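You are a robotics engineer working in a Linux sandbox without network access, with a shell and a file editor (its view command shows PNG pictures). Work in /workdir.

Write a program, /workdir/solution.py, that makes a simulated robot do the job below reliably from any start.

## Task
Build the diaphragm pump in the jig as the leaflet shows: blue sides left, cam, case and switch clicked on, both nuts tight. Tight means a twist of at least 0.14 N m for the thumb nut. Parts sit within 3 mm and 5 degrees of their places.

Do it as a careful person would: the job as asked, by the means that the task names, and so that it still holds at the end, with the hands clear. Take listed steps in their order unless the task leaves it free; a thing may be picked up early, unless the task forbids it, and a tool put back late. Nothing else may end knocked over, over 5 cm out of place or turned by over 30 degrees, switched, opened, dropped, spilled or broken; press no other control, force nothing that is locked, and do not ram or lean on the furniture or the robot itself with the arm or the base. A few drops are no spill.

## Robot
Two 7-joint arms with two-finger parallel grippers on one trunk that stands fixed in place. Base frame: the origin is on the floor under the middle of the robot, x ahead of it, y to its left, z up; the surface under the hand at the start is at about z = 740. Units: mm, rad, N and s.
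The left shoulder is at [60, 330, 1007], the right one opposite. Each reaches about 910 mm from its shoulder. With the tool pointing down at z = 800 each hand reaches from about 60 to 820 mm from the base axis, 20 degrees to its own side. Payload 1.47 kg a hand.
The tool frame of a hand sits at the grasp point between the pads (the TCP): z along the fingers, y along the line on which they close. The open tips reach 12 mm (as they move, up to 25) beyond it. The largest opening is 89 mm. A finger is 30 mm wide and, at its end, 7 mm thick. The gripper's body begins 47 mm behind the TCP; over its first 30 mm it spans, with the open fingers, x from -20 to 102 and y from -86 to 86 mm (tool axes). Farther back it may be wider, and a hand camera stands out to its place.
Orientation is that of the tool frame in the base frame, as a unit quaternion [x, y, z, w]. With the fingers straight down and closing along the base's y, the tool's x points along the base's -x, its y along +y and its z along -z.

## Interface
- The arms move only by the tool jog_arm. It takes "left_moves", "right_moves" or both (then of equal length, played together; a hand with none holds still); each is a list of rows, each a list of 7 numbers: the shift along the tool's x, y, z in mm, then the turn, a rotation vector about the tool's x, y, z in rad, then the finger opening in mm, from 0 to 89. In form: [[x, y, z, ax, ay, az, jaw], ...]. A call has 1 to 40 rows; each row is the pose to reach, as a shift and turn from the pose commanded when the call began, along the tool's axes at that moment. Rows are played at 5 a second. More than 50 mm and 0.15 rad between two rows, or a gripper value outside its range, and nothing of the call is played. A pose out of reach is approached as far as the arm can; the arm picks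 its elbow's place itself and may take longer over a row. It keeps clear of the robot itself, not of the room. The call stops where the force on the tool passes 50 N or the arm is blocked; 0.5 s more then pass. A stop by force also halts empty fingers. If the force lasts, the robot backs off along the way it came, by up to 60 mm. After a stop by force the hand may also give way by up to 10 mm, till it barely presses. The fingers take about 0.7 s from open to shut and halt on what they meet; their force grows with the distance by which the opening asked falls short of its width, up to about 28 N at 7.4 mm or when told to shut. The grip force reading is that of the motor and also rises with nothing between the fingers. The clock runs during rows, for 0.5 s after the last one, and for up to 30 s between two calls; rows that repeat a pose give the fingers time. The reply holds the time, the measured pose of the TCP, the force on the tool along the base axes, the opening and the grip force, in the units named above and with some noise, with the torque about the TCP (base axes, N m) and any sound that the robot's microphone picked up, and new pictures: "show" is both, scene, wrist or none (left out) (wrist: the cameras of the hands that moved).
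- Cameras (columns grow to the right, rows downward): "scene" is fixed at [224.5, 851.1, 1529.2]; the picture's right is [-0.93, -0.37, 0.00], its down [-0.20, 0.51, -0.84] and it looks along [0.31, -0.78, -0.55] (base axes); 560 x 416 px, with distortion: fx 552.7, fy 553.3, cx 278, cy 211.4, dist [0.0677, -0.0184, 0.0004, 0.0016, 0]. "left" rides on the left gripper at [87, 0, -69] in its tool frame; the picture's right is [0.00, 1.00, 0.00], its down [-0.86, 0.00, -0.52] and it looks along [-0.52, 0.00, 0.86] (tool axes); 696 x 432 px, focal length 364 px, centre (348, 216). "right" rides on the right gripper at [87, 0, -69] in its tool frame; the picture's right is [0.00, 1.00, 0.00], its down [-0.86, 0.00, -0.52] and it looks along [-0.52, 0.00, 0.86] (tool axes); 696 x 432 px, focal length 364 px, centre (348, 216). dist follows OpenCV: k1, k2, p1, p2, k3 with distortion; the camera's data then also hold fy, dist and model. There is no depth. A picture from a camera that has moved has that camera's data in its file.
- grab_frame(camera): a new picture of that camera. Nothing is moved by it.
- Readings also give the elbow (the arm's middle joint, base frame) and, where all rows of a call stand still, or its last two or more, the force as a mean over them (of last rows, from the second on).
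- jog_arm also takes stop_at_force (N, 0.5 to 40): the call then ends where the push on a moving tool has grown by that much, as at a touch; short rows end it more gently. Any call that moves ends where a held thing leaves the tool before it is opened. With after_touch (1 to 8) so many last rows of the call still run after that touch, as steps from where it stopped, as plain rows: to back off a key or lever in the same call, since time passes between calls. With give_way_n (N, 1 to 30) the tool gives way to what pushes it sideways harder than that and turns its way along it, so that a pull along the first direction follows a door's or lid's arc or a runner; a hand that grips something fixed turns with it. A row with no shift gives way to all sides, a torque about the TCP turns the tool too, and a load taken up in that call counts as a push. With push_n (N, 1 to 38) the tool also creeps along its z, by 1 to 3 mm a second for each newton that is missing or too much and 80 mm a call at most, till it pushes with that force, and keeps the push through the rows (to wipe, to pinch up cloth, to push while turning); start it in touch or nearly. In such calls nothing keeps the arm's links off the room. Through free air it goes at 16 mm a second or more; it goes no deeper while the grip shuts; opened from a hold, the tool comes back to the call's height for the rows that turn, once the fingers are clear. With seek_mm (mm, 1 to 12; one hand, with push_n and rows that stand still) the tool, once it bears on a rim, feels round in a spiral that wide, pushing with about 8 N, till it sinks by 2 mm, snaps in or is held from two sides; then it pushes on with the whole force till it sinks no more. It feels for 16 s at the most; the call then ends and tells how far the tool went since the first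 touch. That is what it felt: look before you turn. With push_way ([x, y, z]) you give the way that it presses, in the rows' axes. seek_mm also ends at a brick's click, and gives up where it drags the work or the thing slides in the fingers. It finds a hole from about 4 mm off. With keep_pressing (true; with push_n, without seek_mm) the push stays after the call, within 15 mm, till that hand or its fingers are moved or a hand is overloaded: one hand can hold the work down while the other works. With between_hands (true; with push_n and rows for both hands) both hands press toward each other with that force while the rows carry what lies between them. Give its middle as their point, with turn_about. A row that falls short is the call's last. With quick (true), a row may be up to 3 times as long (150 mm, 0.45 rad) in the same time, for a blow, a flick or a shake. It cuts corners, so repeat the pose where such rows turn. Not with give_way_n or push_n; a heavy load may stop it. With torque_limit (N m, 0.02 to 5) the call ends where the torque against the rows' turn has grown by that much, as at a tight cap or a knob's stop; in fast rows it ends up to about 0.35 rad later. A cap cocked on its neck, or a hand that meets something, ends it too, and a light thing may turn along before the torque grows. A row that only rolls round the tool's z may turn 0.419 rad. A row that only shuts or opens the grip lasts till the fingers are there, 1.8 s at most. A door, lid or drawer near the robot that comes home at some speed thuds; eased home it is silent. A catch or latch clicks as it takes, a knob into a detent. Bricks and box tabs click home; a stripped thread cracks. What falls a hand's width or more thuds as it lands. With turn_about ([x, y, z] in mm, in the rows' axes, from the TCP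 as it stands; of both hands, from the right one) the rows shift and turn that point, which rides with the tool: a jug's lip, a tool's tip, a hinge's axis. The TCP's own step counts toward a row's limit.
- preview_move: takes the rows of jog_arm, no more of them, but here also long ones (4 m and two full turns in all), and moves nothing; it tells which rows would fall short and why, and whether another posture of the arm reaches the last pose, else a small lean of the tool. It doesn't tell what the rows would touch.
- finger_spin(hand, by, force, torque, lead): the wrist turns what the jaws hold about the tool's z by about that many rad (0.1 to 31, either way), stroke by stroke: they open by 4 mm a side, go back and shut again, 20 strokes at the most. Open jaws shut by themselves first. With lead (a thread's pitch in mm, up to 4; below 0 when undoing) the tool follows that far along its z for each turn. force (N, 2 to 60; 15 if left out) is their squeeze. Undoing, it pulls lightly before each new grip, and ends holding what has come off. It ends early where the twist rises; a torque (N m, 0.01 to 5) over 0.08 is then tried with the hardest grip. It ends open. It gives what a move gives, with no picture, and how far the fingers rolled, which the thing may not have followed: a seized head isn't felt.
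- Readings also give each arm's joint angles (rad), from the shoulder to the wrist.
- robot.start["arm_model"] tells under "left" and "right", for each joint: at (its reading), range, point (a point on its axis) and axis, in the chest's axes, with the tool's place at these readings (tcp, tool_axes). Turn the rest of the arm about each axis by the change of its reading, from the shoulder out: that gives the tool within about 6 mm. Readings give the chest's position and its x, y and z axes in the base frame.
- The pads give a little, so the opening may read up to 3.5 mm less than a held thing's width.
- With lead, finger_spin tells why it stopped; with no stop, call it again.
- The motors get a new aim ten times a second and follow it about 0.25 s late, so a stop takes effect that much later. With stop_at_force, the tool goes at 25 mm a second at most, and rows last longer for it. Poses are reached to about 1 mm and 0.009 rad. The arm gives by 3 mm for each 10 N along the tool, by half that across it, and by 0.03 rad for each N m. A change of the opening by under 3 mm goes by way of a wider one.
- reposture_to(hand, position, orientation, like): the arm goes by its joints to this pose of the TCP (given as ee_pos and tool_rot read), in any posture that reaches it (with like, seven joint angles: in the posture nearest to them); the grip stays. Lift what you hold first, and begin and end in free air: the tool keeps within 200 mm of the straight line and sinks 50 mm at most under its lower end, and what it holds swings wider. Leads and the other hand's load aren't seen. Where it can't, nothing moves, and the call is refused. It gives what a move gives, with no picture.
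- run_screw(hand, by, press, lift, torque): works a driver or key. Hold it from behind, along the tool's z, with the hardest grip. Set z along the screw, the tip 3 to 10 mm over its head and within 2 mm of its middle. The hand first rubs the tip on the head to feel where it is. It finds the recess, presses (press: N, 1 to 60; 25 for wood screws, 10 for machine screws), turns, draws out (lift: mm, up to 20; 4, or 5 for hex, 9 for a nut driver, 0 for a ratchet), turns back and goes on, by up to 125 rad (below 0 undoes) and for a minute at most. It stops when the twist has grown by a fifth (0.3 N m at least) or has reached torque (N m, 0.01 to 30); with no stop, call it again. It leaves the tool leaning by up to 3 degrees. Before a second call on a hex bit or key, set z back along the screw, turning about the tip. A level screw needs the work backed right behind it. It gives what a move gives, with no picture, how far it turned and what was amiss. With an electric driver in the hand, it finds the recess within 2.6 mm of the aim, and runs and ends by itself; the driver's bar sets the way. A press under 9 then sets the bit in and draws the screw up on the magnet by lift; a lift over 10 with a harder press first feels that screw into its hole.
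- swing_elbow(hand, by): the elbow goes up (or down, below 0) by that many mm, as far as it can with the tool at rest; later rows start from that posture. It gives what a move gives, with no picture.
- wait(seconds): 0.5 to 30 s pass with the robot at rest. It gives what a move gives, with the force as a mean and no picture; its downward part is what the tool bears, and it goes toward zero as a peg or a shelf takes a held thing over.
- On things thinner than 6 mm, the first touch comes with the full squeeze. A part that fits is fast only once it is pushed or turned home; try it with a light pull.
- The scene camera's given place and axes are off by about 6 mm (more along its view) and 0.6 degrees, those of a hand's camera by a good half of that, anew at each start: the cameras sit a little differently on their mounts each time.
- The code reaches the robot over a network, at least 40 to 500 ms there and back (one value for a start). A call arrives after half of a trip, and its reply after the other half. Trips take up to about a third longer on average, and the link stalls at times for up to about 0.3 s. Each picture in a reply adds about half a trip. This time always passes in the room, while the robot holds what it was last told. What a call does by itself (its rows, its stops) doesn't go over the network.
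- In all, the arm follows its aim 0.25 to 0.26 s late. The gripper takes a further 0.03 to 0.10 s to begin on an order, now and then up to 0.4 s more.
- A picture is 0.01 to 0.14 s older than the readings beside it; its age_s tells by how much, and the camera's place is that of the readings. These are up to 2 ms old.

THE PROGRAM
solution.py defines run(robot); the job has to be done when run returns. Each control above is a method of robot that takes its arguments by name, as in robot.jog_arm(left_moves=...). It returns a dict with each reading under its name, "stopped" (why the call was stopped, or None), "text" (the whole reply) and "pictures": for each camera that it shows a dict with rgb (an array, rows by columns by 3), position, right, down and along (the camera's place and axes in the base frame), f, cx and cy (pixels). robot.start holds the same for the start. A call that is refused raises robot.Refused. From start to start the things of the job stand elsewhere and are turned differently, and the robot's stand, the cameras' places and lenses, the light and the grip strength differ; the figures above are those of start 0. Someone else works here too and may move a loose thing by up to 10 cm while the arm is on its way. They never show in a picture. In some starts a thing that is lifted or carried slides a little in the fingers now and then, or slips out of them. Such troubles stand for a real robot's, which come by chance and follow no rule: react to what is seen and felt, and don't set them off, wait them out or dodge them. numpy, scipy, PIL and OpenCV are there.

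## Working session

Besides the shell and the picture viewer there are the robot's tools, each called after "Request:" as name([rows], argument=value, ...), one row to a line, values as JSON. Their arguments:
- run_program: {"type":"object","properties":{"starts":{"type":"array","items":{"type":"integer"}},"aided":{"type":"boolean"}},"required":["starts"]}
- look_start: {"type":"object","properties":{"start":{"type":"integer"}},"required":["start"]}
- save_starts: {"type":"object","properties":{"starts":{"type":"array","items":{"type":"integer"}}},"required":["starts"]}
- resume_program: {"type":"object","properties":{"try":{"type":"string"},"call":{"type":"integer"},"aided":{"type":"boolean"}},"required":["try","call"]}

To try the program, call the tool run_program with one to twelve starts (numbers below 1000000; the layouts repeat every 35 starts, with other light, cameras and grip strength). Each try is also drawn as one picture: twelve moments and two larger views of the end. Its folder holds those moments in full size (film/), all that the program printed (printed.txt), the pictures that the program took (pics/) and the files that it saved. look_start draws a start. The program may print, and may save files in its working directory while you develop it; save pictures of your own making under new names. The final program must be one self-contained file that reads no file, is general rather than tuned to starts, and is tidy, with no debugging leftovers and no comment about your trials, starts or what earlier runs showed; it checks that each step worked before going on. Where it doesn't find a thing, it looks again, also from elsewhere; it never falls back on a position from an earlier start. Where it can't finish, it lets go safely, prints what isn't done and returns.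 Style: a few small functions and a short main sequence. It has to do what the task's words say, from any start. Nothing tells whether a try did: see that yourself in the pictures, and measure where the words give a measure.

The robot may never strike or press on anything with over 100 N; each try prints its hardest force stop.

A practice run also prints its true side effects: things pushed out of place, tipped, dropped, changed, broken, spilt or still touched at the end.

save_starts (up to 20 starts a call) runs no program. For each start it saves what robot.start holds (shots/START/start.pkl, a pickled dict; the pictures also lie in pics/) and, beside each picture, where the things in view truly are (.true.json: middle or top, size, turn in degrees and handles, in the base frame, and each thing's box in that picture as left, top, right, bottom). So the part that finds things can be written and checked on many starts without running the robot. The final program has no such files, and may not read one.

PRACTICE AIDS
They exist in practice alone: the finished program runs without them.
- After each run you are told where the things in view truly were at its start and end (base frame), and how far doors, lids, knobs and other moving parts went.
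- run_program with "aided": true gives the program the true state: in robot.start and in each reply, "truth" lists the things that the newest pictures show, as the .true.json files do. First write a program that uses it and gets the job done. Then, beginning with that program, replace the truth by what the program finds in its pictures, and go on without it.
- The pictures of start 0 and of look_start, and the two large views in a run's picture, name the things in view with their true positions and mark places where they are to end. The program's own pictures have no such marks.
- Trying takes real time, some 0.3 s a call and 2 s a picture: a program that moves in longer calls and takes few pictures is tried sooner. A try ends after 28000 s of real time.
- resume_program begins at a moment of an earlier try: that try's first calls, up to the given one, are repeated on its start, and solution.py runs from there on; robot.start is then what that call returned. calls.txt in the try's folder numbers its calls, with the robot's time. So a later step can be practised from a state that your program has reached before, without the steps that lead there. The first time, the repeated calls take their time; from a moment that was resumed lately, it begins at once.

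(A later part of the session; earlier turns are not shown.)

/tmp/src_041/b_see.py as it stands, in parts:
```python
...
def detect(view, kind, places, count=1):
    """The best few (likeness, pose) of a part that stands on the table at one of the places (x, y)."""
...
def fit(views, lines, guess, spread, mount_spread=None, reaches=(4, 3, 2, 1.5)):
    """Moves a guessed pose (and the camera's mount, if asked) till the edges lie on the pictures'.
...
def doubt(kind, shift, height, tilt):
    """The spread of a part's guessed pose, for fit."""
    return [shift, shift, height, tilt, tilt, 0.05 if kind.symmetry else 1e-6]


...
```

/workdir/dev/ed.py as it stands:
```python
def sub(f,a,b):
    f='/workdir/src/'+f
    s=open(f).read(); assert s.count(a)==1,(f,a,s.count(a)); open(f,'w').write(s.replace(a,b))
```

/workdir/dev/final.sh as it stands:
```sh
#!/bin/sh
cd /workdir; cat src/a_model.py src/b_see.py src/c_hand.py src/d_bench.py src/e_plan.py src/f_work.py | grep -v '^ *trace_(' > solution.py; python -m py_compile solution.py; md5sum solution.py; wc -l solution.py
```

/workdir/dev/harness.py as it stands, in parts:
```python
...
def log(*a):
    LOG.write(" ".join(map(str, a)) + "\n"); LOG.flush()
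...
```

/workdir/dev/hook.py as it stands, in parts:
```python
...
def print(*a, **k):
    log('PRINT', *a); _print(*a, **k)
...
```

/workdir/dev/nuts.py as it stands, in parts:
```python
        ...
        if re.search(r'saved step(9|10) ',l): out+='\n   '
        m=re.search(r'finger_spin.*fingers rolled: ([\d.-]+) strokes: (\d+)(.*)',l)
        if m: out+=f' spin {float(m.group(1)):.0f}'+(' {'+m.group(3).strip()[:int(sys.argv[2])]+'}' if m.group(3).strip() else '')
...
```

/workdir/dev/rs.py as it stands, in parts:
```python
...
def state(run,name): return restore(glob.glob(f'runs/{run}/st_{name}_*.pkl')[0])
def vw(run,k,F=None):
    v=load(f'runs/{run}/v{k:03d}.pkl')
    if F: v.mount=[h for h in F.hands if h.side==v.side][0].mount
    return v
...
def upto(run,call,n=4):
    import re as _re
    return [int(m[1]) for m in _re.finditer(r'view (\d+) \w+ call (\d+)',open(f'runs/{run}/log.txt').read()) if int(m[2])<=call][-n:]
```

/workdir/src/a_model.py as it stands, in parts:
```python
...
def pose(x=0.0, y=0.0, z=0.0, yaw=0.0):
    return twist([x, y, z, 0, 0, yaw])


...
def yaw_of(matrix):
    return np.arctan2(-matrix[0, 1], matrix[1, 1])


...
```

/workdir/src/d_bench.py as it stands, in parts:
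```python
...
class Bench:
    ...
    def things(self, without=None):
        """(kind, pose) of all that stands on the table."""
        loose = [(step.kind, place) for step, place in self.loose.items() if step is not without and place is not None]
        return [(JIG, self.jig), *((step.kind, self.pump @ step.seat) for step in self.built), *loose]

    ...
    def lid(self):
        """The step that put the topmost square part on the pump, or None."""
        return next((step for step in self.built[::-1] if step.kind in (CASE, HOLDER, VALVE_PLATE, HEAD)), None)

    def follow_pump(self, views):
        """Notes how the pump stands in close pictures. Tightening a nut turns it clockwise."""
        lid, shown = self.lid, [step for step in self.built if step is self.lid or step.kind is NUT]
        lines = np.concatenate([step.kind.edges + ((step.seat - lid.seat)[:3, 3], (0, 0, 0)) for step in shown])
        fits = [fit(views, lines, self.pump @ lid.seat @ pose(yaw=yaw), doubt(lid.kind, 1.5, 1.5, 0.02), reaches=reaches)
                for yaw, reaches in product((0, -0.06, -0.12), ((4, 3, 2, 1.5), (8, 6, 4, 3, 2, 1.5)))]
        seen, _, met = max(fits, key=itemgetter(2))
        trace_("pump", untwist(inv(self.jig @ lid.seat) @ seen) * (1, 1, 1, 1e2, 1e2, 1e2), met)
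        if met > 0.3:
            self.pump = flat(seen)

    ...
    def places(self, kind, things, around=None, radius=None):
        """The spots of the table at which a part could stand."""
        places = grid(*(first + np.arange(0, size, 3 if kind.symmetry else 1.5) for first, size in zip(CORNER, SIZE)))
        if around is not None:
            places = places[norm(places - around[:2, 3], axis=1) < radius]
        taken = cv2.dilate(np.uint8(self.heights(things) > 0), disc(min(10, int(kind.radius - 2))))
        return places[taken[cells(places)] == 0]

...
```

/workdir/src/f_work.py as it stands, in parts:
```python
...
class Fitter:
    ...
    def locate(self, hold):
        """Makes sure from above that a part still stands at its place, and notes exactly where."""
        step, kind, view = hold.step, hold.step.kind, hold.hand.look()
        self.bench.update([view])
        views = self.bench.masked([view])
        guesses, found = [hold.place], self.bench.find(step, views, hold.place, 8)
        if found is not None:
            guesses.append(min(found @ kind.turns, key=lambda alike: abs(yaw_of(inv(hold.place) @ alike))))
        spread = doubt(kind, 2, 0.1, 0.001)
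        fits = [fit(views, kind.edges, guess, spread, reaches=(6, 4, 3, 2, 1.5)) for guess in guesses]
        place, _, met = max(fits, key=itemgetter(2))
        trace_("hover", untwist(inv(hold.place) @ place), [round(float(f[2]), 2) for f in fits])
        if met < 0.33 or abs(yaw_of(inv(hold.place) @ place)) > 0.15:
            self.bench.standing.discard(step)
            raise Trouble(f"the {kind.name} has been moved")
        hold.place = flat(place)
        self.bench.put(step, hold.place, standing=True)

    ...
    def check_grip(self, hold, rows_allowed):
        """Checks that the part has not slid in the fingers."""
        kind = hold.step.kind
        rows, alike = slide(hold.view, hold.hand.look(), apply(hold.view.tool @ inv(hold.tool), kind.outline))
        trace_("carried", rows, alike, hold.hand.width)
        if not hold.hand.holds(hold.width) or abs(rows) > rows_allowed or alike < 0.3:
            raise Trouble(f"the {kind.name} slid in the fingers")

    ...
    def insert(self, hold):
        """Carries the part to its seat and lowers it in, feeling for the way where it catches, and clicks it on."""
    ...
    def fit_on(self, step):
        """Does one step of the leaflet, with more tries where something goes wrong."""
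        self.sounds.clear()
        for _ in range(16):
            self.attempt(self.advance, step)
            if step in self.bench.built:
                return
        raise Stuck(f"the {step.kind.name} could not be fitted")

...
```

```bash
cd /workdir; f(){ echo "=== $1"; sed -n "$2,$3p" runs/046_start$1/log.txt | cut -c1-190; }; f 126 52 190 | grep -v "stop_at_force': 6"; f 128 30 112 | grep -v "stop_at_force': 6" | grep -v '^   view'
```

```text
=== 126
[122] inspect [ 0.47 -0.41 -0.06  0.06 -0.38 -0.52] 0.61
== done motor, cpu 3
== saved step1 at call 122
[123] plan cam left [676.86 108.02   0.39] roll 1.52 lean 0.0 cost 1.54 goal False
   view 34 left call 127
[127] hover [ 0.38  0.05  0.02  0.   -0.    0.  ] [0.56, 0.73]
   view 35 left call 133
[133] taken [ 0.12  0.29  0.06  0.   -0.   -0.  ] 0.61 14.8
   #134 t326 jog_arm left {} pos [666.1  35.5 850.6] F [-2.1 -4.3 -0.2] T [ 0.37 -0.22 -0.01] w 3.8 g 0.1 | stopped in row 7 (left hand): the held thing left the tool
TRAVEL FAILED left goal [660.18 -24.63 842.54] roll 1.315595203503726 tilt 0.0035330042528694343 at [666.1  35.5 850.6] 1.4109790283345798 0.007213632575137509 joints [-0.36, 1.578, 1.602, 1
PRINT Mishap: a move was stopped in row 7 (left hand): the held thing left the tool.
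   view 36 left call 138
   view 37 left call 141
[141] blot [650. 120. 740.] 0.6
   view 38 left call 144
   view 39 left call 147
   view 40 left call 150
   view 41 left call 153
[153] study upright [650.59 119.07 740.39   0.    -0.     0.  ] 0.61
[153] plan cam left [650.59 119.07   0.39] roll 1.52 lean 0.0 cost 1.45 goal False
   view 42 left call 156
[156] hover [ 0.09  0.03  0.01  0.   -0.   -0.  ] [0.71, 0.73]
   view 43 left call 161
[161] taken [ 0.46 -0.65  0.03  0.   -0.    0.  ] 0.47 15.1
   view 44 left call 164
[164] carried 0 0.98 15.1
   #166 t404 jog_arm left {'stop_at_force': 4} pos [660.9 -24.5 826.6] F [0.5 0.1 1.1] T [ 0.01 -0.05 -0.01] w 15.1 g 27.9 | 
[166] gap [ 0.62  0.01 -0.27 -0.    0.    0.  ] 0
[166] gap [ 0.62  0.01 -0.27 -0.    0.    0.  ] 0
   #167 t406 jog_arm left {'push_n': 8} pos [661.1 -24.8 826.6] F [-2.5  2.9  7.2] T [0.09 0.05 0.04] w 15.1 g 27.9 | 
   #168 t408 jog_arm left {'push_n': 13} pos [661.  -25.  826.3] F [-1.6  4.2 11.9] T [ 0.11  0.06 -0.01] w 14.7 g 27.6 | 
   #169 t410 jog_arm left {'push_n': 18} pos [661.2 -25.2 823. ] F [-4.6  4.1 16.3] T [ 0.12  0.11 -0.03] w 14.7 g 28.2 | 
PRINT Mishap: the cam did not click on.
   #172 t417 jog_arm left {'stop_at_force': 3} pos [649.9 119.2 765.7] F [0.5 0.5 0.3] T [-0.02  0.01  0.02] w 14.7 g 27.4 | 
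   view 45 left call 177
   view 46 left call 180
   view 47 left call 183
   view 48 left call 186
[186] study upright [649.44 117.87 740.25  -0.    -0.     0.  ] 0.54
[186] plan cam left [649.44 117.87   0.  ] roll 1.54 lean 0.3 cost 13.38 goal (array([ 475.07, -123.3 ,  752.11]), np.float64(-0.17))
   #192 t480 jog_arm left {'stop_at_force': 3} pos [ 459.  -117.2  764.7] F [ 1.4 -0.1  0.2] T [ 0.04 -0.01  0.03] w 14.7 g 28.1 | 
   view 49 right call 200
   view 50 right call 203
   view 51 right call 206
   view 52 right call 209
[209] study upright [ 477.95 -124.69  740.      0.     -0.      0.  ] 0.28
[209] blot [ 478. -124.  740.] 0.62
[209] study fallen [ 478.72 -118.45  747.96] [-0.17 -0.99  0.01] 0.66 False
[209] plan cam left [ 478.72 -118.45   -0.16] roll 2.24 lean 0.0 cost 6.4 goal (array([ 477.91, -124.23,  743.53]), np.float64(0.9))
PRINT Mishap: the fingers missed the cam.
   view 53 right call 222
   view 54 right call 225
   view 55 right call 228
   view 56 right call 231
[231] study upright [ 477.51 -122.58  740.01   -0.     -0.     -0.  ] 0.23
[231] blot [ 478. -122.  740.] 0.61
[231] study fallen [ 476.38 -128.28  748.01] [ 0.15  0.99 -0.  ] 0.67 False
[231] plan cam left [ 478.   -117.4    -1.41] roll 2.26 lean 0.0 cost 6.51 goal (array([ 477.86, -124.22,  743.62]), np.float64(0.89))
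   #240 t630 jog_arm left {'stop_at_force': 3} pos [ 466.9 -120.4  765.9] F [-0.1  0.2  0.6] T [-0.01 -0.01 -0.04] w 11.3 g 25.8 | stopped in row 7 (left hand): the force on the tool changed
   view 57 right call 248
   view 58 right call 251
   view 59 right call 254
   view 60 right call 257
[257] study upright [ 482.16 -125.94  740.03   -0.      0.      0.  ] 0.27
[257] blot [ 482. -126.  740.] 0.65
[257] study fallen [ 483.5  -120.03  748.05] [-0.29 -0.96 -0.  ] 0.66 False
[257] plan cam left [ 483.5  -120.03   -2.18] roll 2.11 lean 0.0 cost 6.52 goal (array([ 477.83, -124.21,  743.66]), np.float64(0.89))
   #265 t713 jog_arm left {'stop_at_force': 3} pos [ 467.3 -121.   766. ] F [ 0.5 -0.7  0.2] T [ 0.   -0.02 -0.03] w 14.8 g 27.7 | stopped in row 7 (left hand): the force on the tool changed
TWISTED left [0.791, -0.752, -0.817, 2.491, -0.55, 1.269, -2.335] [380. 390. 960.] 0.31 0.0
   view 61 right call 273
   view 62 right call 276
   view 63 right call 279
   view 64 right call 282
[282] study upright [ 478.2  -124.56  740.01   -0.     -0.     -0.  ] 0.7
[282] plan cam right [ 478.2  -124.56   -0.2 ] roll 1.44 lean 0.0 cost 0.77 goal False
   view 65 right call 286
[286] hover [ 0.03  0.24  0.02 -0.   -0.    0.  ] [0.88, 0.79]
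   view 66 right call 291
[291] taken [ 0.31 -0.14  0.09 -0.   -0.   -0.  ] 0.84 14.8
   view 67 right call 294
[294] carried 0 0.96 14.8
   #296 t788 jog_arm right {'stop_at_force': 4} pos [659.9 -24.7 827. ] F [ 0.5 -0.1  0.8] T [ 0.   -0.01  0.04] w 14.8 g 27.5 | stopped in row 5 (right hand): the force on the tool changed 
[296] gap [-0.37  0.1   0.18  0.    0.    0.  ] 0
[296] gap [-0.37  0.1   0.18  0.    0.    0.  ] 0
   #297 t790 jog_arm right {'push_n': 8} pos [660.2 -24.4 826.8] F [-1.7 -1.8  7.3] T [-0.03  0.04  0.  ] w 14.8 g 27.9 | 
   #298 t792 jog_arm right {'push_n': 13} pos [660.3 -24.3 826.8] F [-0.7 -3.3 11.9] T [-0.07  0.04  0.  ] w 14.8 g 28.1 | 
   #299 t794 jog_arm right {'push_n': 18} pos [660.4 -23.8 823.9] F [-2.3 -2.7 16.2] T [-0.1   0.03  0.01] w 14.8 g 27.4 | 
PRINT Mishap: the cam did not click on.
   #302 t801 jog_arm right {'stop_at_force': 3} pos [ 479.6 -124.   765.7] F [-0.8 -0.8 -0.5] T [0.   0.   0.02] w 14.8 g 27.4 | 
   view 68 right call 307
   view 69 right call 310
   view 70 right call 313
   view 71 right call 316
[316] study upright [ 480.   -124.22  739.87   -0.     -0.     -0.  ] 0.71
[316] plan cam right [ 480.   -124.22    0.  ] roll 1.66 lean 0.3 cost 13.31 goal (array([ 574.81, -165.26,  752.11]), np.float64(-0.17))
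TWISTED right [-1.136, 1.585, 1.229, 2.552, -2.993, 1.335, 1.651] [ 557.91 -166.08  786.34] 3.41 1.1
   #322 t863 jog_arm right {'stop_at_force': 3} pos [ 558.1 -166.   764.8] F [ 0.   0.5 -0.1] T [-0.03 -0.02  0.01] w 15.4 g 27.2 | 
   view 72 right call 329
   view 73 right call 332
   view 74 right call 335
   view 75 right call 338
[338] study upright [ 580.92 -165.5   739.92    0.     -0.      0.  ] 0.24
[338] blot [ 578. -166.  740.] 0.64
[338] study fallen [ 583.9  -164.65  748.06] [-1.   -0.07 -0.01] 0.66 False
[338] plan cam right [ 572.93 -165.48    1.06] roll 3.37 lean 0.0 cost 6.58 goal (array([ 577.78, -165.11,  743.54]), np.float64(0.9))
   #344 t927 jog_arm right {'stop_at_force': 3} pos [ 567.1 -165.5  766.4] F [ 0.4 -0.3  0.5] T [-0.01  0.   -0.01] w 15.0 g 26.6 | stopped in row 7 (right hand): the force on the tool chang
   view 76 right call 351
   view 77 right call 354
TWISTED right [-0.178, 0.763, 0.632, 1.534, -0.429, 1.251, 0.108] [ 590.23 -167.97  807.06] 2.99 0.25
   view 78 right call 357
   view 79 right call 363
[363] study upright [ 577.6  -164.89  739.99   -0.     -0.     -0.  ] 0.64
[363] plan cam right [ 577.6  -164.89   -0.39] roll 1.49 lean 0.0 cost 0.77 goal False
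   view 80 right call 366
[366] hover [-0.17  0.04  0.01 -0.   -0.   -0.  ] [0.81, 0.79]
   view 81 right call 371
[371] taken [ 0.3  -0.25  0.06 -0.   -0.    0.  ] 0.79 16.2
   view 82 right call 374
[374] carried 0 0.97 16.2
=== 128
[86] plan motor right [731.89 -90.31   1.78] roll 0.14 lean 0.0 cost 4.51 goal False
[90] hover [-0.94  0.62 -0.01  0.    0.   -0.04] [0.41, 0.45]
[95] taken [ 0.06  0.02  0.03 -0.   -0.    0.  ] 0.52 30.0
   #96 t224 jog_arm right {} pos [707.5 -52.4 878.5] F [ 0.1  1.2 -0.9] T [-0.06 -0.03 -0.01] w 18.1 g 0.0 | stopped in row 13 (right hand): the held thing left the tool
TRAVEL FAILED right goal [660.11  24.63 829.97] roll 2.103957822509641 tilt 0.0014215548415752962 at [707.5 -52.4 878.5] 0.8278608240762692 0.0019994155896000403 joints [-0.03, 1.569, 1.73, 
PRINT Mishap: a move was stopped in row 13 (right hand): the held thing left the tool.
[103] blot [656. -80. 740.] 0.55
[103] blot [ 874. -200.  740.] 0.25
[103] blot [ 742. -308.  740.] 0.18
[115] blot [658. -80. 740.] 0.58
[115] study fallen [683.18 -89.75 755.35] [-0.94  0.34  0.  ] 0.25 True
[115] plan motor right [683.18 -89.75  -0.31] roll 0.75 lean 0.3 cost 7.81 goal (array([475.8 , -35.13, 742.53]), np.float64(0.99))
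   #123 t308 jog_arm right {'stop_at_force': 3} pos [468.8 -35.8 782.9] F [-0.4  0.5  0.3] T [ 0.   -0.03 -0.02] w 35.2 g 21.5 | stopped in row 7 (right hand): the force on the tool changed 
[139] study upright [478.04 -34.8  739.69   0.    -0.     0.07] 0.39
[139] blot [496. -34. 740.] 0.15
[139] blot [458. -32. 740.] 0.11
[139] study fallen [478.78 -34.92 740.16] [-0.01  0.    1.  ] -0.18 False
[139] plan motor left [478.04 -34.8    0.07] roll 2.35 lean 0.0 cost 0.98 goal False
[144] hover [-0.21 -0.01  0.02 -0.    0.    0.04] [0.62, 0.62]
[149] taken [-0.18 -0.01  0.07  0.   -0.    0.  ] 0.62 29.8
[152] carried 0 0.81 29.8
   #154 t389 jog_arm left {'stop_at_force': 4} pos [660.2  25.1 801. ] F [-0.1  0.3  1.9] T [0.02 0.   0.03] w 29.8 g 21.7 | 
[154] gap [-0.15 -0.65  0.07  0.    0.   -0.  ] 0
[154] gap [-0.15 -0.65  0.07  0.    0.   -0.  ] 0
[162] inspect [ 0.69 -0.07 -0.2   0.44 -0.76 -0.13] 0.61
== done motor, cpu 22
== saved step1 at call 162
[163] plan cam left [736.07 204.06   0.59] roll 1.56 lean 0.0 cost 1.24 goal False
[166] hover [-0.04 -0.65  0.    0.   -0.    0.  ] [0.77, 0.81]
PRINT Mishap: the fingers missed the cam.
[184] study upright [735.01 120.31 739.91  -0.    -0.    -0.  ] 0.67
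[184] plan cam left [735.01 120.31   0.2 ] roll 1.28 lean 0.0 cost 2.09 goal False
[188] hover [-0.11  0.02  0.01  0.   -0.    0.  ] [0.77, 0.79]
[193] taken [-0.1   0.15  0.04  0.   -0.   -0.  ] 0.65 14.6
[196] carried 0 0.97 14.6
   #201 t480 jog_arm left {'stop_at_force': 4} pos [659.7  25.5 827. ] F [0.2 0.2 1.6] T [ 0.05 -0.04  0.  ] w 14.6 g 21.7 | heard: snap
[201] gap [ 0.03  0.11  0.24 -0.   -0.    0.  ] 1
[201] gap [ 0.03  0.11  0.24 -0.   -0.    0.  ] 1
[209] inspect [-0.15  0.36 -0.35  0.93  0.07  0.  ] 0.6
== done cam, cpu 4
== saved step2 at call 209
[210] plan crank case left [658.14 138.78  -0.37] roll 1.51 lean 0.0 cost 0.91 goal False
[213] hover [-0.12 -0.22 -0.02 -0.    0.   -0.  ] [0.7, 0.69]
```

```bash
cd /workdir; cat > /tmp/hov.py <<'E'
import glob,re,collections,numpy as np
H=collections.defaultdict(list);T=collections.defaultdict(list);I=collections.defaultdict(list);C=collections.defaultdict(list)
for f in sorted(glob.glob('runs/03[3-9]_*/log.txt')+glob.glob('runs/04*/log.txt')):
    name=None
    for l in open(f):
        m=re.match(r'\[\d+\] plan (.*?) (left|right)',l)
        if m: name=m.group(1)
        m=re.match(r'\[(\d+)\] hover \[(.*?)\] \[(.*)\]',l)
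        if m:
            v=max(map(float,m.group(3).split(','))); H[name].append(v)
            if v<0.4: print(f[5:17],m.group(1),name,m.group(2),m.group(3))
        m=re.match(r'\[(\d+)\] taken \[(.*?)\] (\S+)',l)
        if m: T[name].append(float(m.group(3)))
        m=re.match(r'\[(\d+)\] inspect \[(.*?)\] (\S+)',l)
        if m: I[name].append(float(m.group(3)))
        m=re.match(r'\[(\d+)\] carried (\S+) (\S+)',l)
        if m: C[name].append(float(m.group(3)))
for n,D in (('hover',H),('taken',T),('inspect',I),('carried',C)):
    print(n)
    for k,v in D.items(): print('  ',k,len(v),np.sort(v)[:9],np.median(v))
E
python /tmp/hov.py; cat dev/rs.py
```

```text
033_start104 325 pump head  0. -0.  0.  0.  0. -0. 0.0
033_start108 140 crank case  0.37 -0.64 -0.01 -0.    0.    0.   0.36, 0.38
033_start108 326 pump head  1.58 -0.93 -0.01  0.   -0.   -0.01 0.31, 0.33
033_start111 306 pump head -0.1   0.25 -0.01  0.    0.   -0.   0.26, 0.31
033_start111 323 pump head  0.15  0.21 -0.01  0.   -0.   -0.01 0.33, 0.31
034_start47/ 326 crank case  3.31  2.63  0.02 -0.   -0.    0.06 0.11
034_start53/ 241 wobble plate -2.9  -0.63  0.    0.   -0.    0.   0.25
035_start36/ 88 motor  0.98 -0.55  0.01  0.    0.   -0.02 0.39, 0.34
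035_start36/ 398 red outlet valve -0.07 -1.   -0.    0.   -0.   -0.   0.38, 0.33
035_start39/ 436 pump head 0. 0. 0. 0. 0. 0. 0.0
036_start46/ 219 wobble plate  0.09 -0.21  0.   -0.   -0.   -0.   0.33
036_start51/ 682 pump head  0.49 -0.06  0.   -0.    0.   -0.02 0.33
046_start128 368 red outlet valve -0.  0.  0.  0.  0.  0. 0.0
046_start130 139 crank case  0.93 -0.05  0.   -0.   -0.   -0.   0.34
046_start130 339 pump head -1.59 -0.58 -0.01 -0.    0.    0.01 0.23
046_start130 357 pump head  0.08 -0.52 -0.01  0.    0.   -0.   0.27
046_start130 374 pump head -0.74 -0.81 -0.02 -0.    0.   -0.01 0.35, 0.38
hover
   motor 74 [0.39 0.41 0.42 0.42 0.43 0.43 0.43 0.44 0.44] 0.62
   cam 97 [0.52 0.58 0.58 0.58 0.6  0.6  0.62 0.65 0.67] 0.83
   crank case 74 [0.11 0.34 0.38 0.44 0.45 0.45 0.47 0.51 0.51] 0.725
   wobble plate 76 [0.25 0.33 0.54 0.6  0.6  0.62 0.65 0.67 0.69] 0.8
   diaphragm holder 62 [0.51 0.52 0.52 0.52 0.52 0.56 0.6  0.6  0.6 ] 0.835
   valve plate 71 [0.49 0.5  0.57 0.59 0.6  0.66 0.67 0.72 0.72] 0.86
   blue inlet valve 66 [0.46 0.46 0.54 0.62 0.62 0.67 0.67 0.71 0.75] 0.88
   red outlet valve 63 [0.   0.38 0.42 0.5  0.5  0.54 0.58 0.58 0.62] 0.92
   pump head 74 [0.   0.   0.23 0.27 0.31 0.33 0.33 0.33 0.38] 0.74
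   thumb nut 122 [0.46 0.48 0.48 0.52 0.52 0.52 0.54 0.54 0.54] 0.71
   pressure switch 56 [0.62 0.71 0.71 0.79 0.79 0.83 0.83 0.83 0.83] 0.94
taken
   motor 76 [0.32 0.36 0.38 0.39 0.42 0.43 0.45 0.46 0.46] 0.59
   cam 94 [0.33 0.34 0.44 0.47 0.47 0.47 0.47 0.48 0.5 ] 0.69
   crank case 76 [0.42 0.68 0.68 0.7  0.7  0.7  0.72 0.73 0.73] 0.88
   wobble plate 74 [0.36 0.45 0.5  0.5  0.55 0.57 0.6  0.61 0.63] 0.825
   diaphragm holder 62 [0.59 0.6  0.63 0.64 0.65 0.66 0.68 0.71 0.72] 0.85
   valve plate 73 [0.65 0.67 0.69 0.7  0.7  0.73 0.73 0.73 0.73] 0.87
   blue inlet valve 63 [0.54 0.55 0.62 0.67 0.67 0.67 0.67 0.71 0.71] 0.83
   red outlet valve 61 [0.67 0.67 0.71 0.71 0.73 0.75 0.79 0.79 0.79] 0.88
   pump head 69 [0.47 0.48 0.52 0.52 0.53 0.53 0.54 0.54 0.61] 0.85
   thumb nut 122 [0.44 0.45 0.47 0.47 0.47 0.47 0.5  0.5  0.5 ] 0.62
   pressure switch 59 [0.58 0.62 0.62 0.67 0.71 0.75 0.75 0.79 0.79] 0.96
inspect
   motor 62 [0.1  0.13 0.14 0.14 0.15 0.15 0.15 0.33 0.36] 0.58
   cam 61 [0.14 0.22 0.23 0.29 0.45 0.45 0.46 0.47 0.48] 0.58
   crank case 57 [0.08 0.12 0.16 0.49 0.5  0.54 0.59 0.61 0.61] 0.76
   wobble plate 69 [0.27 0.28 0.3  0.3  0.31 0.31 0.32 0.32 0.32] 0.7
   diaphragm holder 52 [0.15 0.45 0.47 0.51 0.52 0.53 0.55 0.56 0.58] 0.73
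   valve plate 50 [0.28 0.33 0.51 0.52 0.57 0.57 0.59 0.59 0.6 ] 0.705
   blue inlet valve 52 [0.2  0.23 0.26 0.34 0.36 0.36 0.67 0.73 0.73] 0.88
   red outlet valve 49 [0.29 0.31 0.56 0.56 0.65 0.67 0.67 0.69 0.73] 0.88
   pump head 46 [0.1  0.37 0.42 0.5  0.52 0.53 0.54 0.57 0.57] 0.67
   thumb nut 99 [0.09 0.1  0.11 0.13 0.19 0.22 0.3  0.3  0.36] 0.7
   pressure switch 61 [0.19 0.25 0.33 0.35 0.36 0.4  0.43 0.43 0.44] 0.85
   None 8 [0.09 0.11 0.12 0.21 0.24 0.3  0.42 0.57] 0.22499999999999998
carried
   motor 67 [0.21 0.74 0.74 0.74 0.76 0.77 0.77 0.77 0.77] 0.84
   cam 58 [0.85 0.87 0.88 0.88 0.89 0.91 0.93 0.94 0.94] 0.97
   crank case 55 [0.4  0.43 0.51 0.51 0.52 0.57 0.62 0.65 0.66] 0.73
   wobble plate 69 [0.32 0.35 0.47 0.53 0.62 0.64 0.65 0.66 0.66] 0.75
   diaphragm holder 89 [0.59 0.61 0.61 0.68 0.7  0.7  0.7  0.7  0.7 ] 0.9
   valve plate 55 [0.68 0.69 0.73 0.76 0.76 0.78 0.79 0.79 0.79] 0.89
   blue inlet valve 49 [0.44 0.45 0.48 0.49 0.56 0.67 0.7  0.72 0.73] 0.86
   red outlet valve 48 [0.6  0.6  0.62 0.65 0.68 0.68 0.69 0.69 0.69] 0.785
   pump head 60 [0.62 0.74 0.74 0.74 0.75 0.75 0.76 0.76 0.77] 0.835
   thumb nut 141 [0.59 0.84 0.89 0.89 0.89 0.89 0.89 0.89 0.89] 0.97
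   pressure switch 45 [0.57 0.61 0.61 0.62 0.62 0.62 0.63 0.63 0.63] 0.84
import os,sys,glob,json
os.chdir('/tmp')
exec(''.join(open(f).read() for f in sorted(glob.glob('/workdir/src/*.py'))+['/workdir/dev/harness.py']))
def trace_(*a): print(*[round(float(x), 2) if isinstance(x, (float, np.floating)) else x for x in a])
class R_: start={};Refused=Exception
wrap(R_())
os.chdir('/workdir');sys.path.insert(0,'dev')
_t=open('dev/lib.py').read();exec(_t[_t.index('from mont'):])
def state(run,name): return restore(glob.glob(f'runs/{run}/st_{name}_*.pkl')[0])
def vw(run,k,F=None):
    v=load(f'runs/{run}/v{k:03d}.pkl')
    if F: v.mount=[h for h in F.hands if h.side==v.side][0].mount
    return v
def chartpic(B):
    H=B.heights(B.things());return np.ascontiguousarray(np.dstack([np.clip(H*3,0,255),B.mat*90,np.clip(H,0,255)+(H>0)*60]).clip(0,255).astype('u1')[::-1,::-1])
def upto(run,call,n=4):
    import re as _re
    return [int(m[1]) for m in _re.finditer(r'view (\d+) \w+ call (\d+)',open(f'runs/{run}/log.txt').read()) if int(m[2])<=call][-n:]
```

```bash
cd /workdir; export OMP_NUM_THREADS=1 OPENBLAS_NUM_THREADS=1; cat dev/mont.py; cat > /tmp/a.py <<'E'
exec(open('/workdir/dev/rs.py').read())
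ims=[]
for run,call in (('046_start130',339),('046_start130',357),('033_start111',306),('033_start108',326),('046_start130',139),('034_start53',241)):
    k=upto(run,call,1)[0]; v=vw(run,k); ims.append(v.rgb.astype('u1'))
cv2.imwrite('/tmp/m.png',np.vstack([np.hstack(ims[i:i+2]) for i in (0,2,4)])[...,::-1])
E
python /tmp/a.py
```

```text
import sys,cv2,numpy as np
def mont(files,out,cols=3,scale=1.0):
    ims=[cv2.imread(f) if isinstance(f,str) else f for f in files]
    ims=[cv2.resize(i,None,fx=scale,fy=scale,interpolation=cv2.INTER_AREA if scale<1 else cv2.INTER_CUBIC) for i in ims]
    h=max(i.shape[0] for i in ims);w=max(i.shape[1] for i in ims)
    rows=(len(ims)+cols-1)//cols
    M=np.zeros((rows*h,cols*w,3),np.uint8)
    for k,i in enumerate(ims):
        M[k//cols*h:k//cols*h+i.shape[0],k%cols*w:k%cols*w+i.shape[1]]=i
    cv2.imwrite(out,M)
if __name__=='__main__':
    mont(sys.argv[4:],sys.argv[1],int(sys.argv[2]),float(sys.argv[3]))
```

View /tmp/m.png

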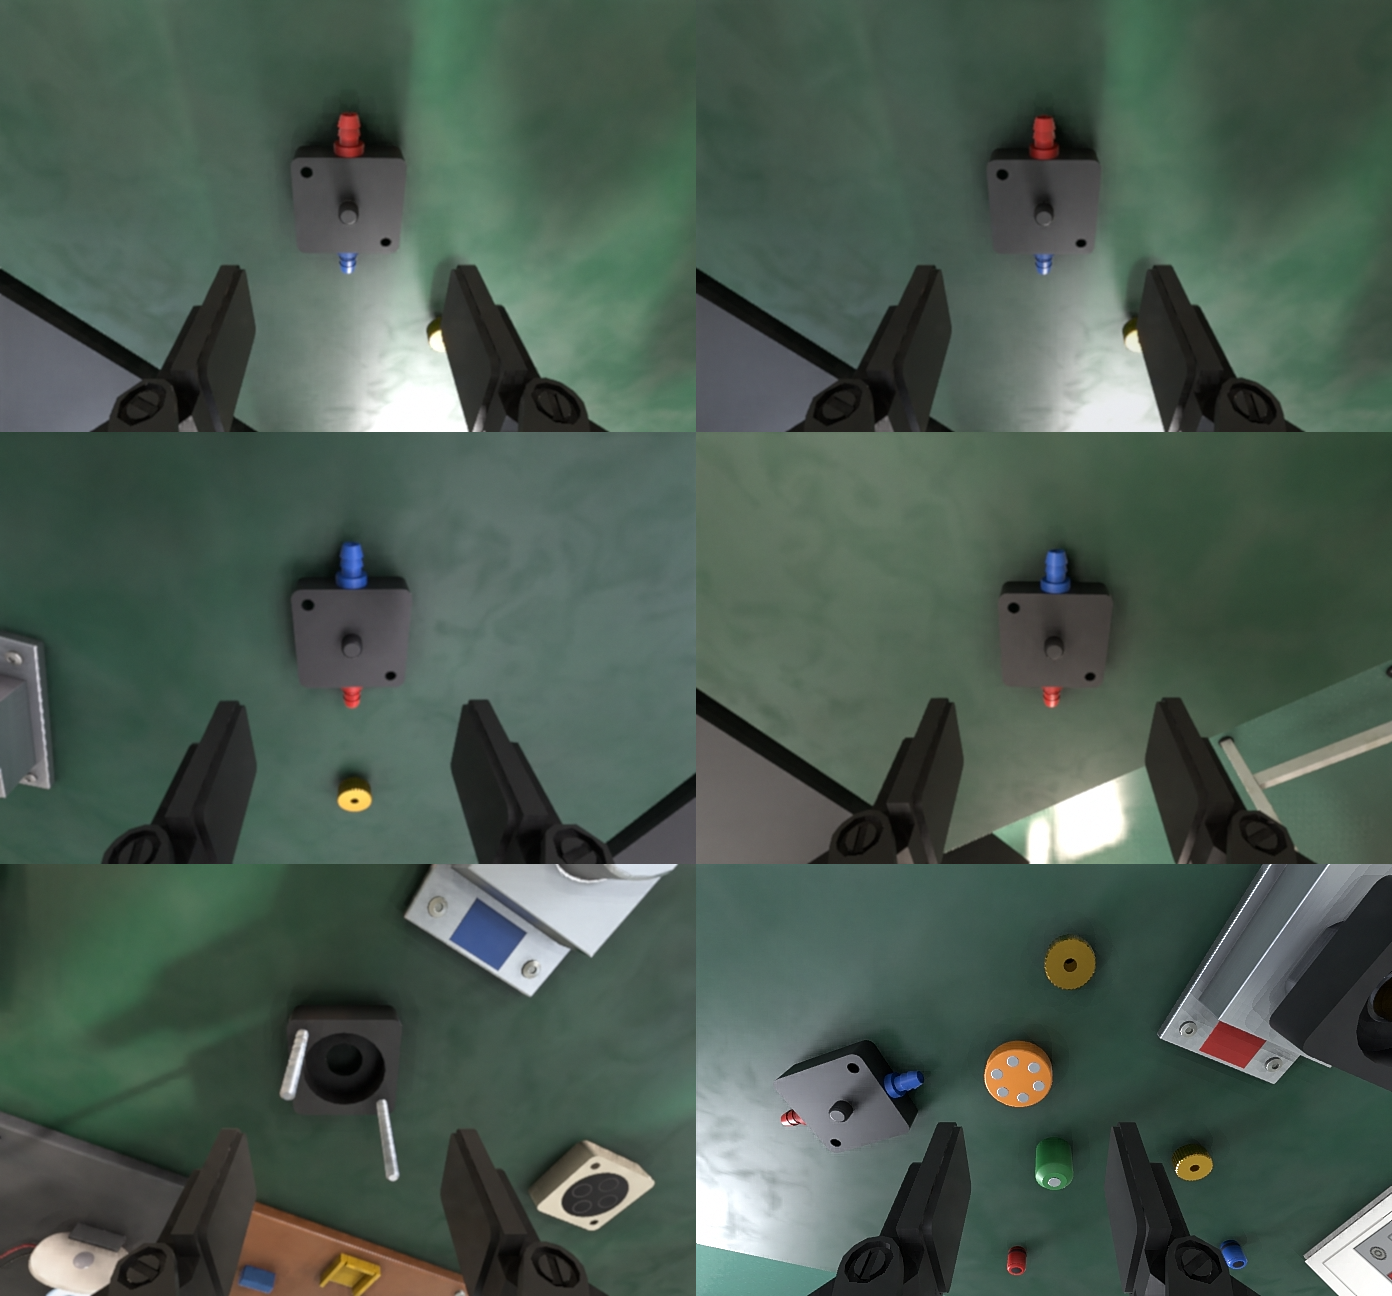

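```bash
cd /workdir; export OMP_NUM_THREADS=1 OPENBLAS_NUM_THREADS=1; cat > /tmp/a.py <<'E'
exec(open('/workdir/dev/rs.py').read())
def trace_(*a): pass
import sys
runs=[os.path.basename(d) for d in sorted(glob.glob('runs/033_*')+glob.glob('runs/046_*'))][int(sys.argv[1])::2]
for run in runs:
    try: F=state(run,'step0')
    except Exception as e: print(run,'ERR',repr(e)[:80]); continue
    B=F.bench; views=[vw(run,k,F) for k in range(1,15)]
    out=[]
    for st,p in B.loose.items():
        if p is None: out.append((0,st.kind.name,'NONE')); continue
        best=[]
        for v in views:
            for alike,guess in detect(v,st.kind,B.places(st.kind,B.things(st),p,6),1):
                met=fit([v],st.kind.edges,guess,doubt(st.kind,1.5,.1,.001),reaches=(3,2,1.5))[2]
                best.append(round(float(alike*met),2))
        best=sorted(best)[::-1]; out.append((best[0] if best else 0,st.kind.name,best[:4]))
    print(run,[o[1:] for o in sorted(out,key=lambda o:o[0])[:2]],flush=True)
E
(timeout 550 python /tmp/a.py 0 > /tmp/o0 2>&1 &  timeout 550 python /tmp/a.py 1 > /tmp/o1 2>&1; wait); cat /tmp/o0 /tmp/o1 | sort
```

```text
033_start100 [('pump head', [0.53, 0.45, 0.44, 0.37]), ('motor', [0.57, 0.55, 0.53, 0.53])]
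033_start101 [('motor', [0.61, 0.6, 0.59, 0.45]), ('crank case', [0.62, 0.56, 0.38])]
033_start102 [('motor', [0.53, 0.53, 0.51, 0.43]), ('crank case', [0.75, 0.52, 0.05, 0.01])]
033_start103 [('motor', [0.62, 0.57, 0.52, 0.5]), ('pump head', [0.7, 0.54])]
033_start104 [('diaphragm holder', [0.57, 0.53, 0.47, 0.38]), ('motor', [0.59, 0.57, 0.52, 0.5])]
033_start105 [('motor', [0.51, 0.43, 0.41, 0.39]), ('crank case', [0.63, 0.54, 0.44, 0.41])]
033_start106 [('motor', [0.54, 0.47, 0.4, 0.29]), ('crank case', [0.67, 0.53])]
033_start107 [('motor', [0.58, 0.53, 0.5, 0.46]), ('wobble plate', [0.64, 0.5, 0.49, 0.46])]
033_start108 [('blue inlet valve', [0.24, 0.18, 0.16]), ('motor', [0.37, 0.34, 0.33, 0.26])]
033_start109 [('motor', [0.64, 0.52, 0.5, 0.41]), ('wobble plate', [0.7, 0.65, 0.62, 0.54])]
033_start110 [('motor', [0.39, 0.37, 0.09, 0.05]), ('diaphragm holder', [0.53])]
033_start111 [('red outlet valve', [0.44, 0.16, 0.14]), ('motor', [0.61, 0.5, 0.48, 0.43])]
046_start124 [('wobble plate', [0.32, 0.22, 0.19, 0.05]), ('motor', [0.38, 0.27, 0.22, 0.18])]
046_start125 [('motor', [0.54, 0.44, 0.4]), ('crank case', [0.63, 0.45, 0.37, 0.34])]
046_start126 [('motor', [0.54, 0.47, 0.46, 0.41]), ('wobble plate', [0.61, 0.56, 0.48, 0.46])]
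046_start127 [('wobble plate', [0.45, 0.28, 0.14]), ('crank case', [0.52, 0.38, 0.37, 0.03])]
046_start128 [('motor', [0.42, 0.38, 0.3, 0.3]), ('valve plate', [0.56, 0.51, 0.48, 0.48])]
046_start129 [('motor', [0.62, 0.6, 0.5, 0.45]), ('wobble plate', [0.63, 0.61, 0.57, 0.54])]
046_start130 [('motor', [0.43, 0.4, 0.3, 0.28]), ('wobble plate', [0.56, 0.56, 0.46, 0.39])]
046_start131 [('motor', [0.48, 0.05]), ('crank case', [0.6, 0.53, 0.31, 0.16])]
046_start132 [('wobble plate', [0.56, 0.45, 0.31, 0.13]), ('motor', [0.63, 0.59, 0.57, 0.54])]
046_start133 [('motor', [0.51, 0.02]), ('crank case', [0.69, 0.5, 0.31, 0.31])]
046_start134 [('motor', [0.49, 0.45, 0.44, 0.44]), ('crank case', [0.62, 0.58, 0.56, 0.54])]
046_start135 [('wobble plate', [0.35, 0.2, 0.12, 0.11]), ('motor', [0.64, 0.6, 0.57, 0.57])]
```

```bash
cd /workdir; cat > /tmp/hov.py <<'E'
import glob,re,collections,numpy as np
for f in sorted(glob.glob('runs/03[0-9]_*/log.txt')+glob.glob('runs/04*/log.txt')):
    name=None
    for l in open(f):
        m=re.match(r'\[\d+\] plan (.*?) (left|right)',l)
        if m: name=m.group(1)
        m=re.match(r'\[(\d+)\] inspect \[(.*?)\] (\S+)',l)
        if m and name and ('wobble' in name or 'let valve' in name) and float(m.group(3))<0.6: print(f[5:17],m.group(1),name,m.group(2),m.group(3))
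        m=re.match(r'\[(\d+)\] carried (\S+) (\S+)',l)
        if m and (float(m.group(3))<0.5 or m.group(2)!='0'): print('   C',f[5:17],m.group(1),name,m.group(2),m.group(3))
E
python /tmp/hov.py
```

```text
   C 030_start12/ 1153 wobble plate -12 0.16
   C 030_start12/ 1245 wobble plate 4 0.69
   C 030_start12/ 1281 wobble plate 6 0.19
   C 030_start12/ 1393 wobble plate 4 0.7
   C 030_start12/ 1429 wobble plate 5 0.72
   C 031_start0/l 422 red outlet valve -1 0.71
031_start10/ 295 red outlet valve  0.78 -0.6  -0.29  0.18  0.32 -0.43 0.54
   C 031_start11/ 96 motor -9 0.73
   C 031_start11/ 249 diaphragm holder -14 0.5
   C 031_start16/ 384 thumb nut 1 0.75
   C 031_start16/ 393 thumb nut 1 0.54
   C 031_start19/ 196 diaphragm holder -15 0.75
   C 031_start3/l 260 valve plate -7 0.88
   C 031_start3/l 351 blue inlet valve 0 0.48
   C 032_start21/ 308 red outlet valve -1 0.64
   C 032_start21/ 315 red outlet valve -1 0.62
   C 032_start22/ 172 wobble plate -5 0.72
   C 032_start23/ 99 motor -7 0.84
   C 032_start28/ 128 cam -1 0.94
   C 032_start29/ 286 blue inlet valve -1 0.46
   C 032_start30/ 219 diaphragm holder -10 0.38
032_start30/ 395 red outlet valve  1.52  0.43 -0.63 -0.04 -0.47  0.2  0.58
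   C 032_start32/ 302 red outlet valve -1 0.68
   C 032_start33/ 328 red outlet valve -1 0.68
   C 033_start100 660 pressure switch 1 0.62
   C 033_start105 282 blue inlet valve 0 0.48
   C 033_start106 172 wobble plate 1 0.32
   C 033_start106 195 diaphragm holder -13 0.61
   C 033_start106 222 diaphragm holder -11 0.61
   C 033_start106 250 diaphragm holder -12 0.68
   C 033_start106 319 valve plate -14 0.69
033_start108 184 wobble plate -0.56  0.91 -0.44  1.01  0.71 -0.01 0.52
   C 033_start108 272 blue inlet valve -2 0.56
   C 034_start42/ 374 diaphragm holder -8 0.59
   C 034_start43/ 912 thumb nut 1 0.89
   C 034_start43/ 918 thumb nut 1 0.89
   C 034_start43/ 927 thumb nut 1 0.89
   C 034_start43/ 936 thumb nut 1 0.9
   C 034_start48/ 405 red outlet valve -1 0.72
034_start48/ 418 red outlet valve  0.96 -0.72 -0.25  1.35  0.25  0.36 0.56
   C 034_start48/ 512 thumb nut -1 0.59
   C 034_start49/ 210 crank case -14 0.51
035_start36/ 216 wobble plate  0.35  0.43  1.07  0.25 -1.25 -0.05 0.58
035_start36/ 328 blue inlet valve  2.81  0.44 -2.57  0.22  0.04 -1.2  0.26
035_start36/ 347 blue inlet valve -2.63  2.14 -0.35 -0.56 -0.74 -1.2  0.2
035_start36/ 418 red outlet valve -0.03 -0.92  0.06 -0.16 -0.12 -2.45 0.56
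   C 035_start37/ 102 motor 11 0.21
   C 036_start42/ 242 crank case -14 0.43
   C 036_start42/ 272 crank case -16 0.4
   C 036_start42/ 303 crank case -9 0.51
036_start42/ 593 blue inlet valve -0.55 -0.22 -3.98  0.23 -0.18 -0.58 0.34
036_start44/ 214 wobble plate -1.41  0.11 -6.01 -2.1  -5.18 -0.04 0.27
036_start45/ 277 wobble plate  0.09  1.55  1.13 -2.62 -2.51  0.47 0.32
036_start45/ 851 blue inlet valve  1.43 -0.2  -5.    0.05 -0.05  2.35 0.36
036_start46/ 214 wobble plate -0.43  0.86 -6.63  2.96  1.25 -0.23 0.31
   C 036_start46/ 234 wobble plate -2 0.53
   C 036_start46/ 243 wobble plate -4 0.47
   C 036_start46/ 252 wobble plate -6 0.35
036_start48/ 303 blue inlet valve  1.38  1.03 -1.74 -0.18  0.44  1.37 0.36
   C 036_start48/ 407 red outlet valve -1 0.69
036_start48/ 433 red outlet valve -0.31  3.59 -9.03  8.32  8.58 -1.84 0.29
036_start51/ 553 blue inlet valve -0.47  0.69  1.66 -0.02 -0.47 -1.25 0.23
   C 036_start51/ 589 blue inlet valve 0 0.49
   C 036_start51/ 669 red outlet valve -1 0.71
036_start52/ 312 red outlet valve -0.19  1.01 -2.43 -0.49 -0.05 -0.15 0.31
036_start53/ 272 wobble plate  0.53  1.38  0.78 -0.51  3.11  0.47 0.33
036_start53/ 285 wobble plate  0.4   1.35  1.14 -0.59  4.46  0.47 0.32
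036_start53/ 298 wobble plate -0.28  1.04  1.04 -1.99  6.03  0.47 0.32
036_start53/ 311 wobble plate  0.06  1.37  0.78 -1.11  4.03  0.47 0.31
036_start53/ 329 wobble plate -0.84  1.15  0.84  0.83  2.89  0.47 0.3
036_start53/ 342 wobble plate  1.53  0.85  0.5  -0.15 -3.97  0.47 0.32
036_start53/ 360 wobble plate  1.17  1.41  3.37 -2.7   5.3   0.47 0.36
036_start53/ 373 wobble plate -0.37  1.34  1.1  -1.65  4.56  0.47 0.33
036_start53/ 391 wobble plate  -0.52   0.78   1.79 -16.83   0.77   0.47 0.34
036_start53/ 404 wobble plate  1.32  0.96  0.6   0.11 -3.09  0.47 0.3
036_start53/ 417 wobble plate  0.52  1.11  0.18 -0.12  3.21  0.47 0.33
036_start55/ 198 wobble plate  0.45  0.93 -7.74 -7.23  4.79  0.56 0.28
   C 043_start112 269 crank case -12 0.52
   C 043_start112 565 thumb nut -5 0.92
   C 043_start121 334 blue inlet valve 0 0.45
046_start124 197 wobble plate  0.65  0.21  1.43 -1.23 -0.32  0.   0.59
   C 046_start128 246 wobble plate -8 0.67
   C 046_start128 351 blue inlet valve -2 0.82
   C 046_start128 565 thumb nut -4 0.95
   C 046_start134 289 blue inlet valve -2 0.44
```

```bash
cd /workdir; python - <<'E'
import sys; sys.path.insert(0,'dev')
from ed import sub
sub('f_work.py', '''        if met < 0.33 or abs(yaw_of(inv(hold.place) @ place)) > 0.15:''', '''        if met < (0.17 if kind.colour == "dark" else 0.3) or abs(yaw_of(inv(hold.place) @ place)) > 0.15:''')
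sub('f_work.py', 'or alike < 0.3:', 'or alike < 0.2:')
sub('f_work.py', 'for _ in range(16):', 'for _ in range(24):')
sub('d_bench.py', '''        fits = [fit(views, lines, self.pump @ lid.seat @ pose(yaw=yaw), doubt(lid.kind, 1.5, 1.5, 0.02), reaches=reaches)
''', '''        seat, spread = self.pump @ lid.seat, doubt(lid.kind, 1.5, 1.5, 0.02)
        fits = [fit(views, lines, seat @ pose(yaw=yaw), spread, reaches=reaches)
''')
E
cat dev/x_nut.py dev/nuts.py dev/x_resume.py; grep -h finger_spin runs/046_*/log.txt | grep stopped | sed -E 's/.*fingers rolled/rolled/' | sort | uniq -c; for r in runs/046_*; do echo $r $(grep -E "torque_limit" $r/log.txt | sed -E 's/.*T \[[^]]* ([-0-9.]+) *\] w.*\| ?(stopped)?.*/\1\2/; s/.*stopped/S/' | tr '\n' ' '); done
```

```text
_wring = Fitter.wring
def _nuts(hand):
    r = hand.robot.grab_frame(camera=hand.side); t = r.get('truth') or []; t = t['things'] if isinstance(t, dict) else t
    log('   NUTS', [(x['centre'], x['yaw']) for x in t if x['name'] == 'thumb nut' and x['centre'][2] > 800])
def _wring2(self, hold, limit):
    if limit < 0.2: _nuts(hold.hand)
    r = _wring(self, hold, limit); _nuts(hold.hand); return r
Fitter.wring = _wring2
_fit4 = Fitter.fit_on
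def _fit5(self, step):
    if step.kind is SWITCH:
        for st in STEPS[9:11]:
            log('   RECHECK'); h = Hold(self.busy, st, 22, None, None, 0)
            self.wring(h, 0.14); self.busy.rise(70)
    _fit4(self, step)
Fitter.fit_on = _fit5
import re,glob,sys
for d in sorted(glob.glob(f'/workdir/runs/{sys.argv[1]}_*')):
    out=''
    for l in open(d+'/log.txt'):
        if re.search(r'saved step(9|10) ',l): out+='\n   '
        m=re.search(r'finger_spin.*fingers rolled: ([\d.-]+) strokes: (\d+)(.*)',l)
        if m: out+=f' spin {float(m.group(1)):.0f}'+(' {'+m.group(3).strip()[:int(sys.argv[2])]+'}' if m.group(3).strip() else '')
        m=re.search(r"'torque_limit': ([\d.]+).*T \[(.*?)\] w ([\d.]+) g ([\d.]+) \|(.*)",l)
        if m:
            r=re.search(r'row (\d+)',m.group(5))
            out+=f" | {m.group(1)[1:4]}:{'STOP'+r.group(1) if r else 'T'+m.group(2).split()[2]}"; g=m.group(4)
    print(d.split('/')[-1],'grip',g,out)

# ---- dev only: go on from a saved state just after a forced drop
import glob
CASES = {2284.8: ('036_start51', 10, 1), 643.8: ('036_start53', 3, 1), 378.9: ('036_start55', 3, 0), 218.0: ('036_start62', 0, 0)}
def run(robot):
    wrap(robot)
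    name, k, side = CASES[min(CASES, key=lambda t: abs(t - robot.start['time_s']))]
    try:
        F = resume(glob.glob(f'/workdir/runs/{name}/st_step{k}_*.pkl')[0])
        F.busy, F.hold = F.hands[side], None
        F.bench.put(STEPS[k], None)
        for step in STEPS[k:k + 2]: F.fit_on(step)
    except Exception:
        log(traceback.format_exc()); raise
      1 rolled: 11.624 strokes: 6 stopped: the twist at the wrist rose to the torque asked for
      1 rolled: 11.746 strokes: 6 stopped: the twist at the wrist rose to the torque asked for
      5 rolled: 11.816 strokes: 6 stopped: the twist at the wrist rose to the torque asked for
      1 rolled: 11.886 strokes: 6 stopped: the twist at the wrist rose to the torque asked for
      7 rolled: 11.903 strokes: 6 stopped: the twist at the wrist rose to the torque asked for
      1 rolled: 12.008 strokes: 6 stopped: the twist at the wrist rose to the torque asked for
      2 rolled: 12.078 strokes: 6 stopped: the twist at the wrist rose to the torque asked for
      2 rolled: 12.147 strokes: 6 stopped: the twist at the wrist rose to the torque asked for
      1 rolled: 12.165 strokes: 6 stopped: the twist at the wrist rose to the torque asked for
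      3 rolled: 12.182 strokes: 6 stopped: the twist at the wrist rose to the torque asked for
runs/046_start124 S S 0.22 0.22 0.03 0.07 0.1 0.06 0.12 0.07 0.12 0.1 S 0.12 0.14 0.2
runs/046_start125 S 0.24 0.21 0.18 S 0.23 S 0.26
runs/046_start126 0.14 S 0.15 0.15 0.12 S 0.12 0.19 0.14
runs/046_start127 0.09 S 0.04 0.08 0.05 0.17 0.14 0.08 0.08 S 0.05 0.03 0.09
runs/046_start128 S 0.07 0.11 0.08 0.11 S 0.12 0.09 0.08
runs/046_start129 S 0.14 S 0.2 0.09 S 0.06 0.09 0.07
runs/046_start130 S 0.18 0.19 0.19 0.11 S 0.07 0.16 0.11
runs/046_start131 S 0.15 0.2 0.22 0.12 S 0.17 0.17 0.16
runs/046_start132 0.19 0.24 S 0.23 0.23 0.23 0.14 0.15 0.12 S 0.1 0.12 0.08
runs/046_start133 S 0.18 0.14 0.12 0.18 0.24 0.15 0.19 0.17 0.14 0.15 0.09 0.1 0.1 0.08 0.03 0.05 S 0.03 0.1 0.07
runs/046_start134 0.04 0.09 0.1 0.14 0.14 0.13 0.13 0.19 0.19 0.16 S 0.16 0.16 0.11 0.13 0.17 0.18 0.14 0.13 0.18 0.13 0.11 0.03 0.09 S 0.07 0.08 0.01
runs/046_start135 S 0.2 0.19 0.25 0.29 0.23 0.26 0.16 0.18 S 0.16 0.13 0.12
```

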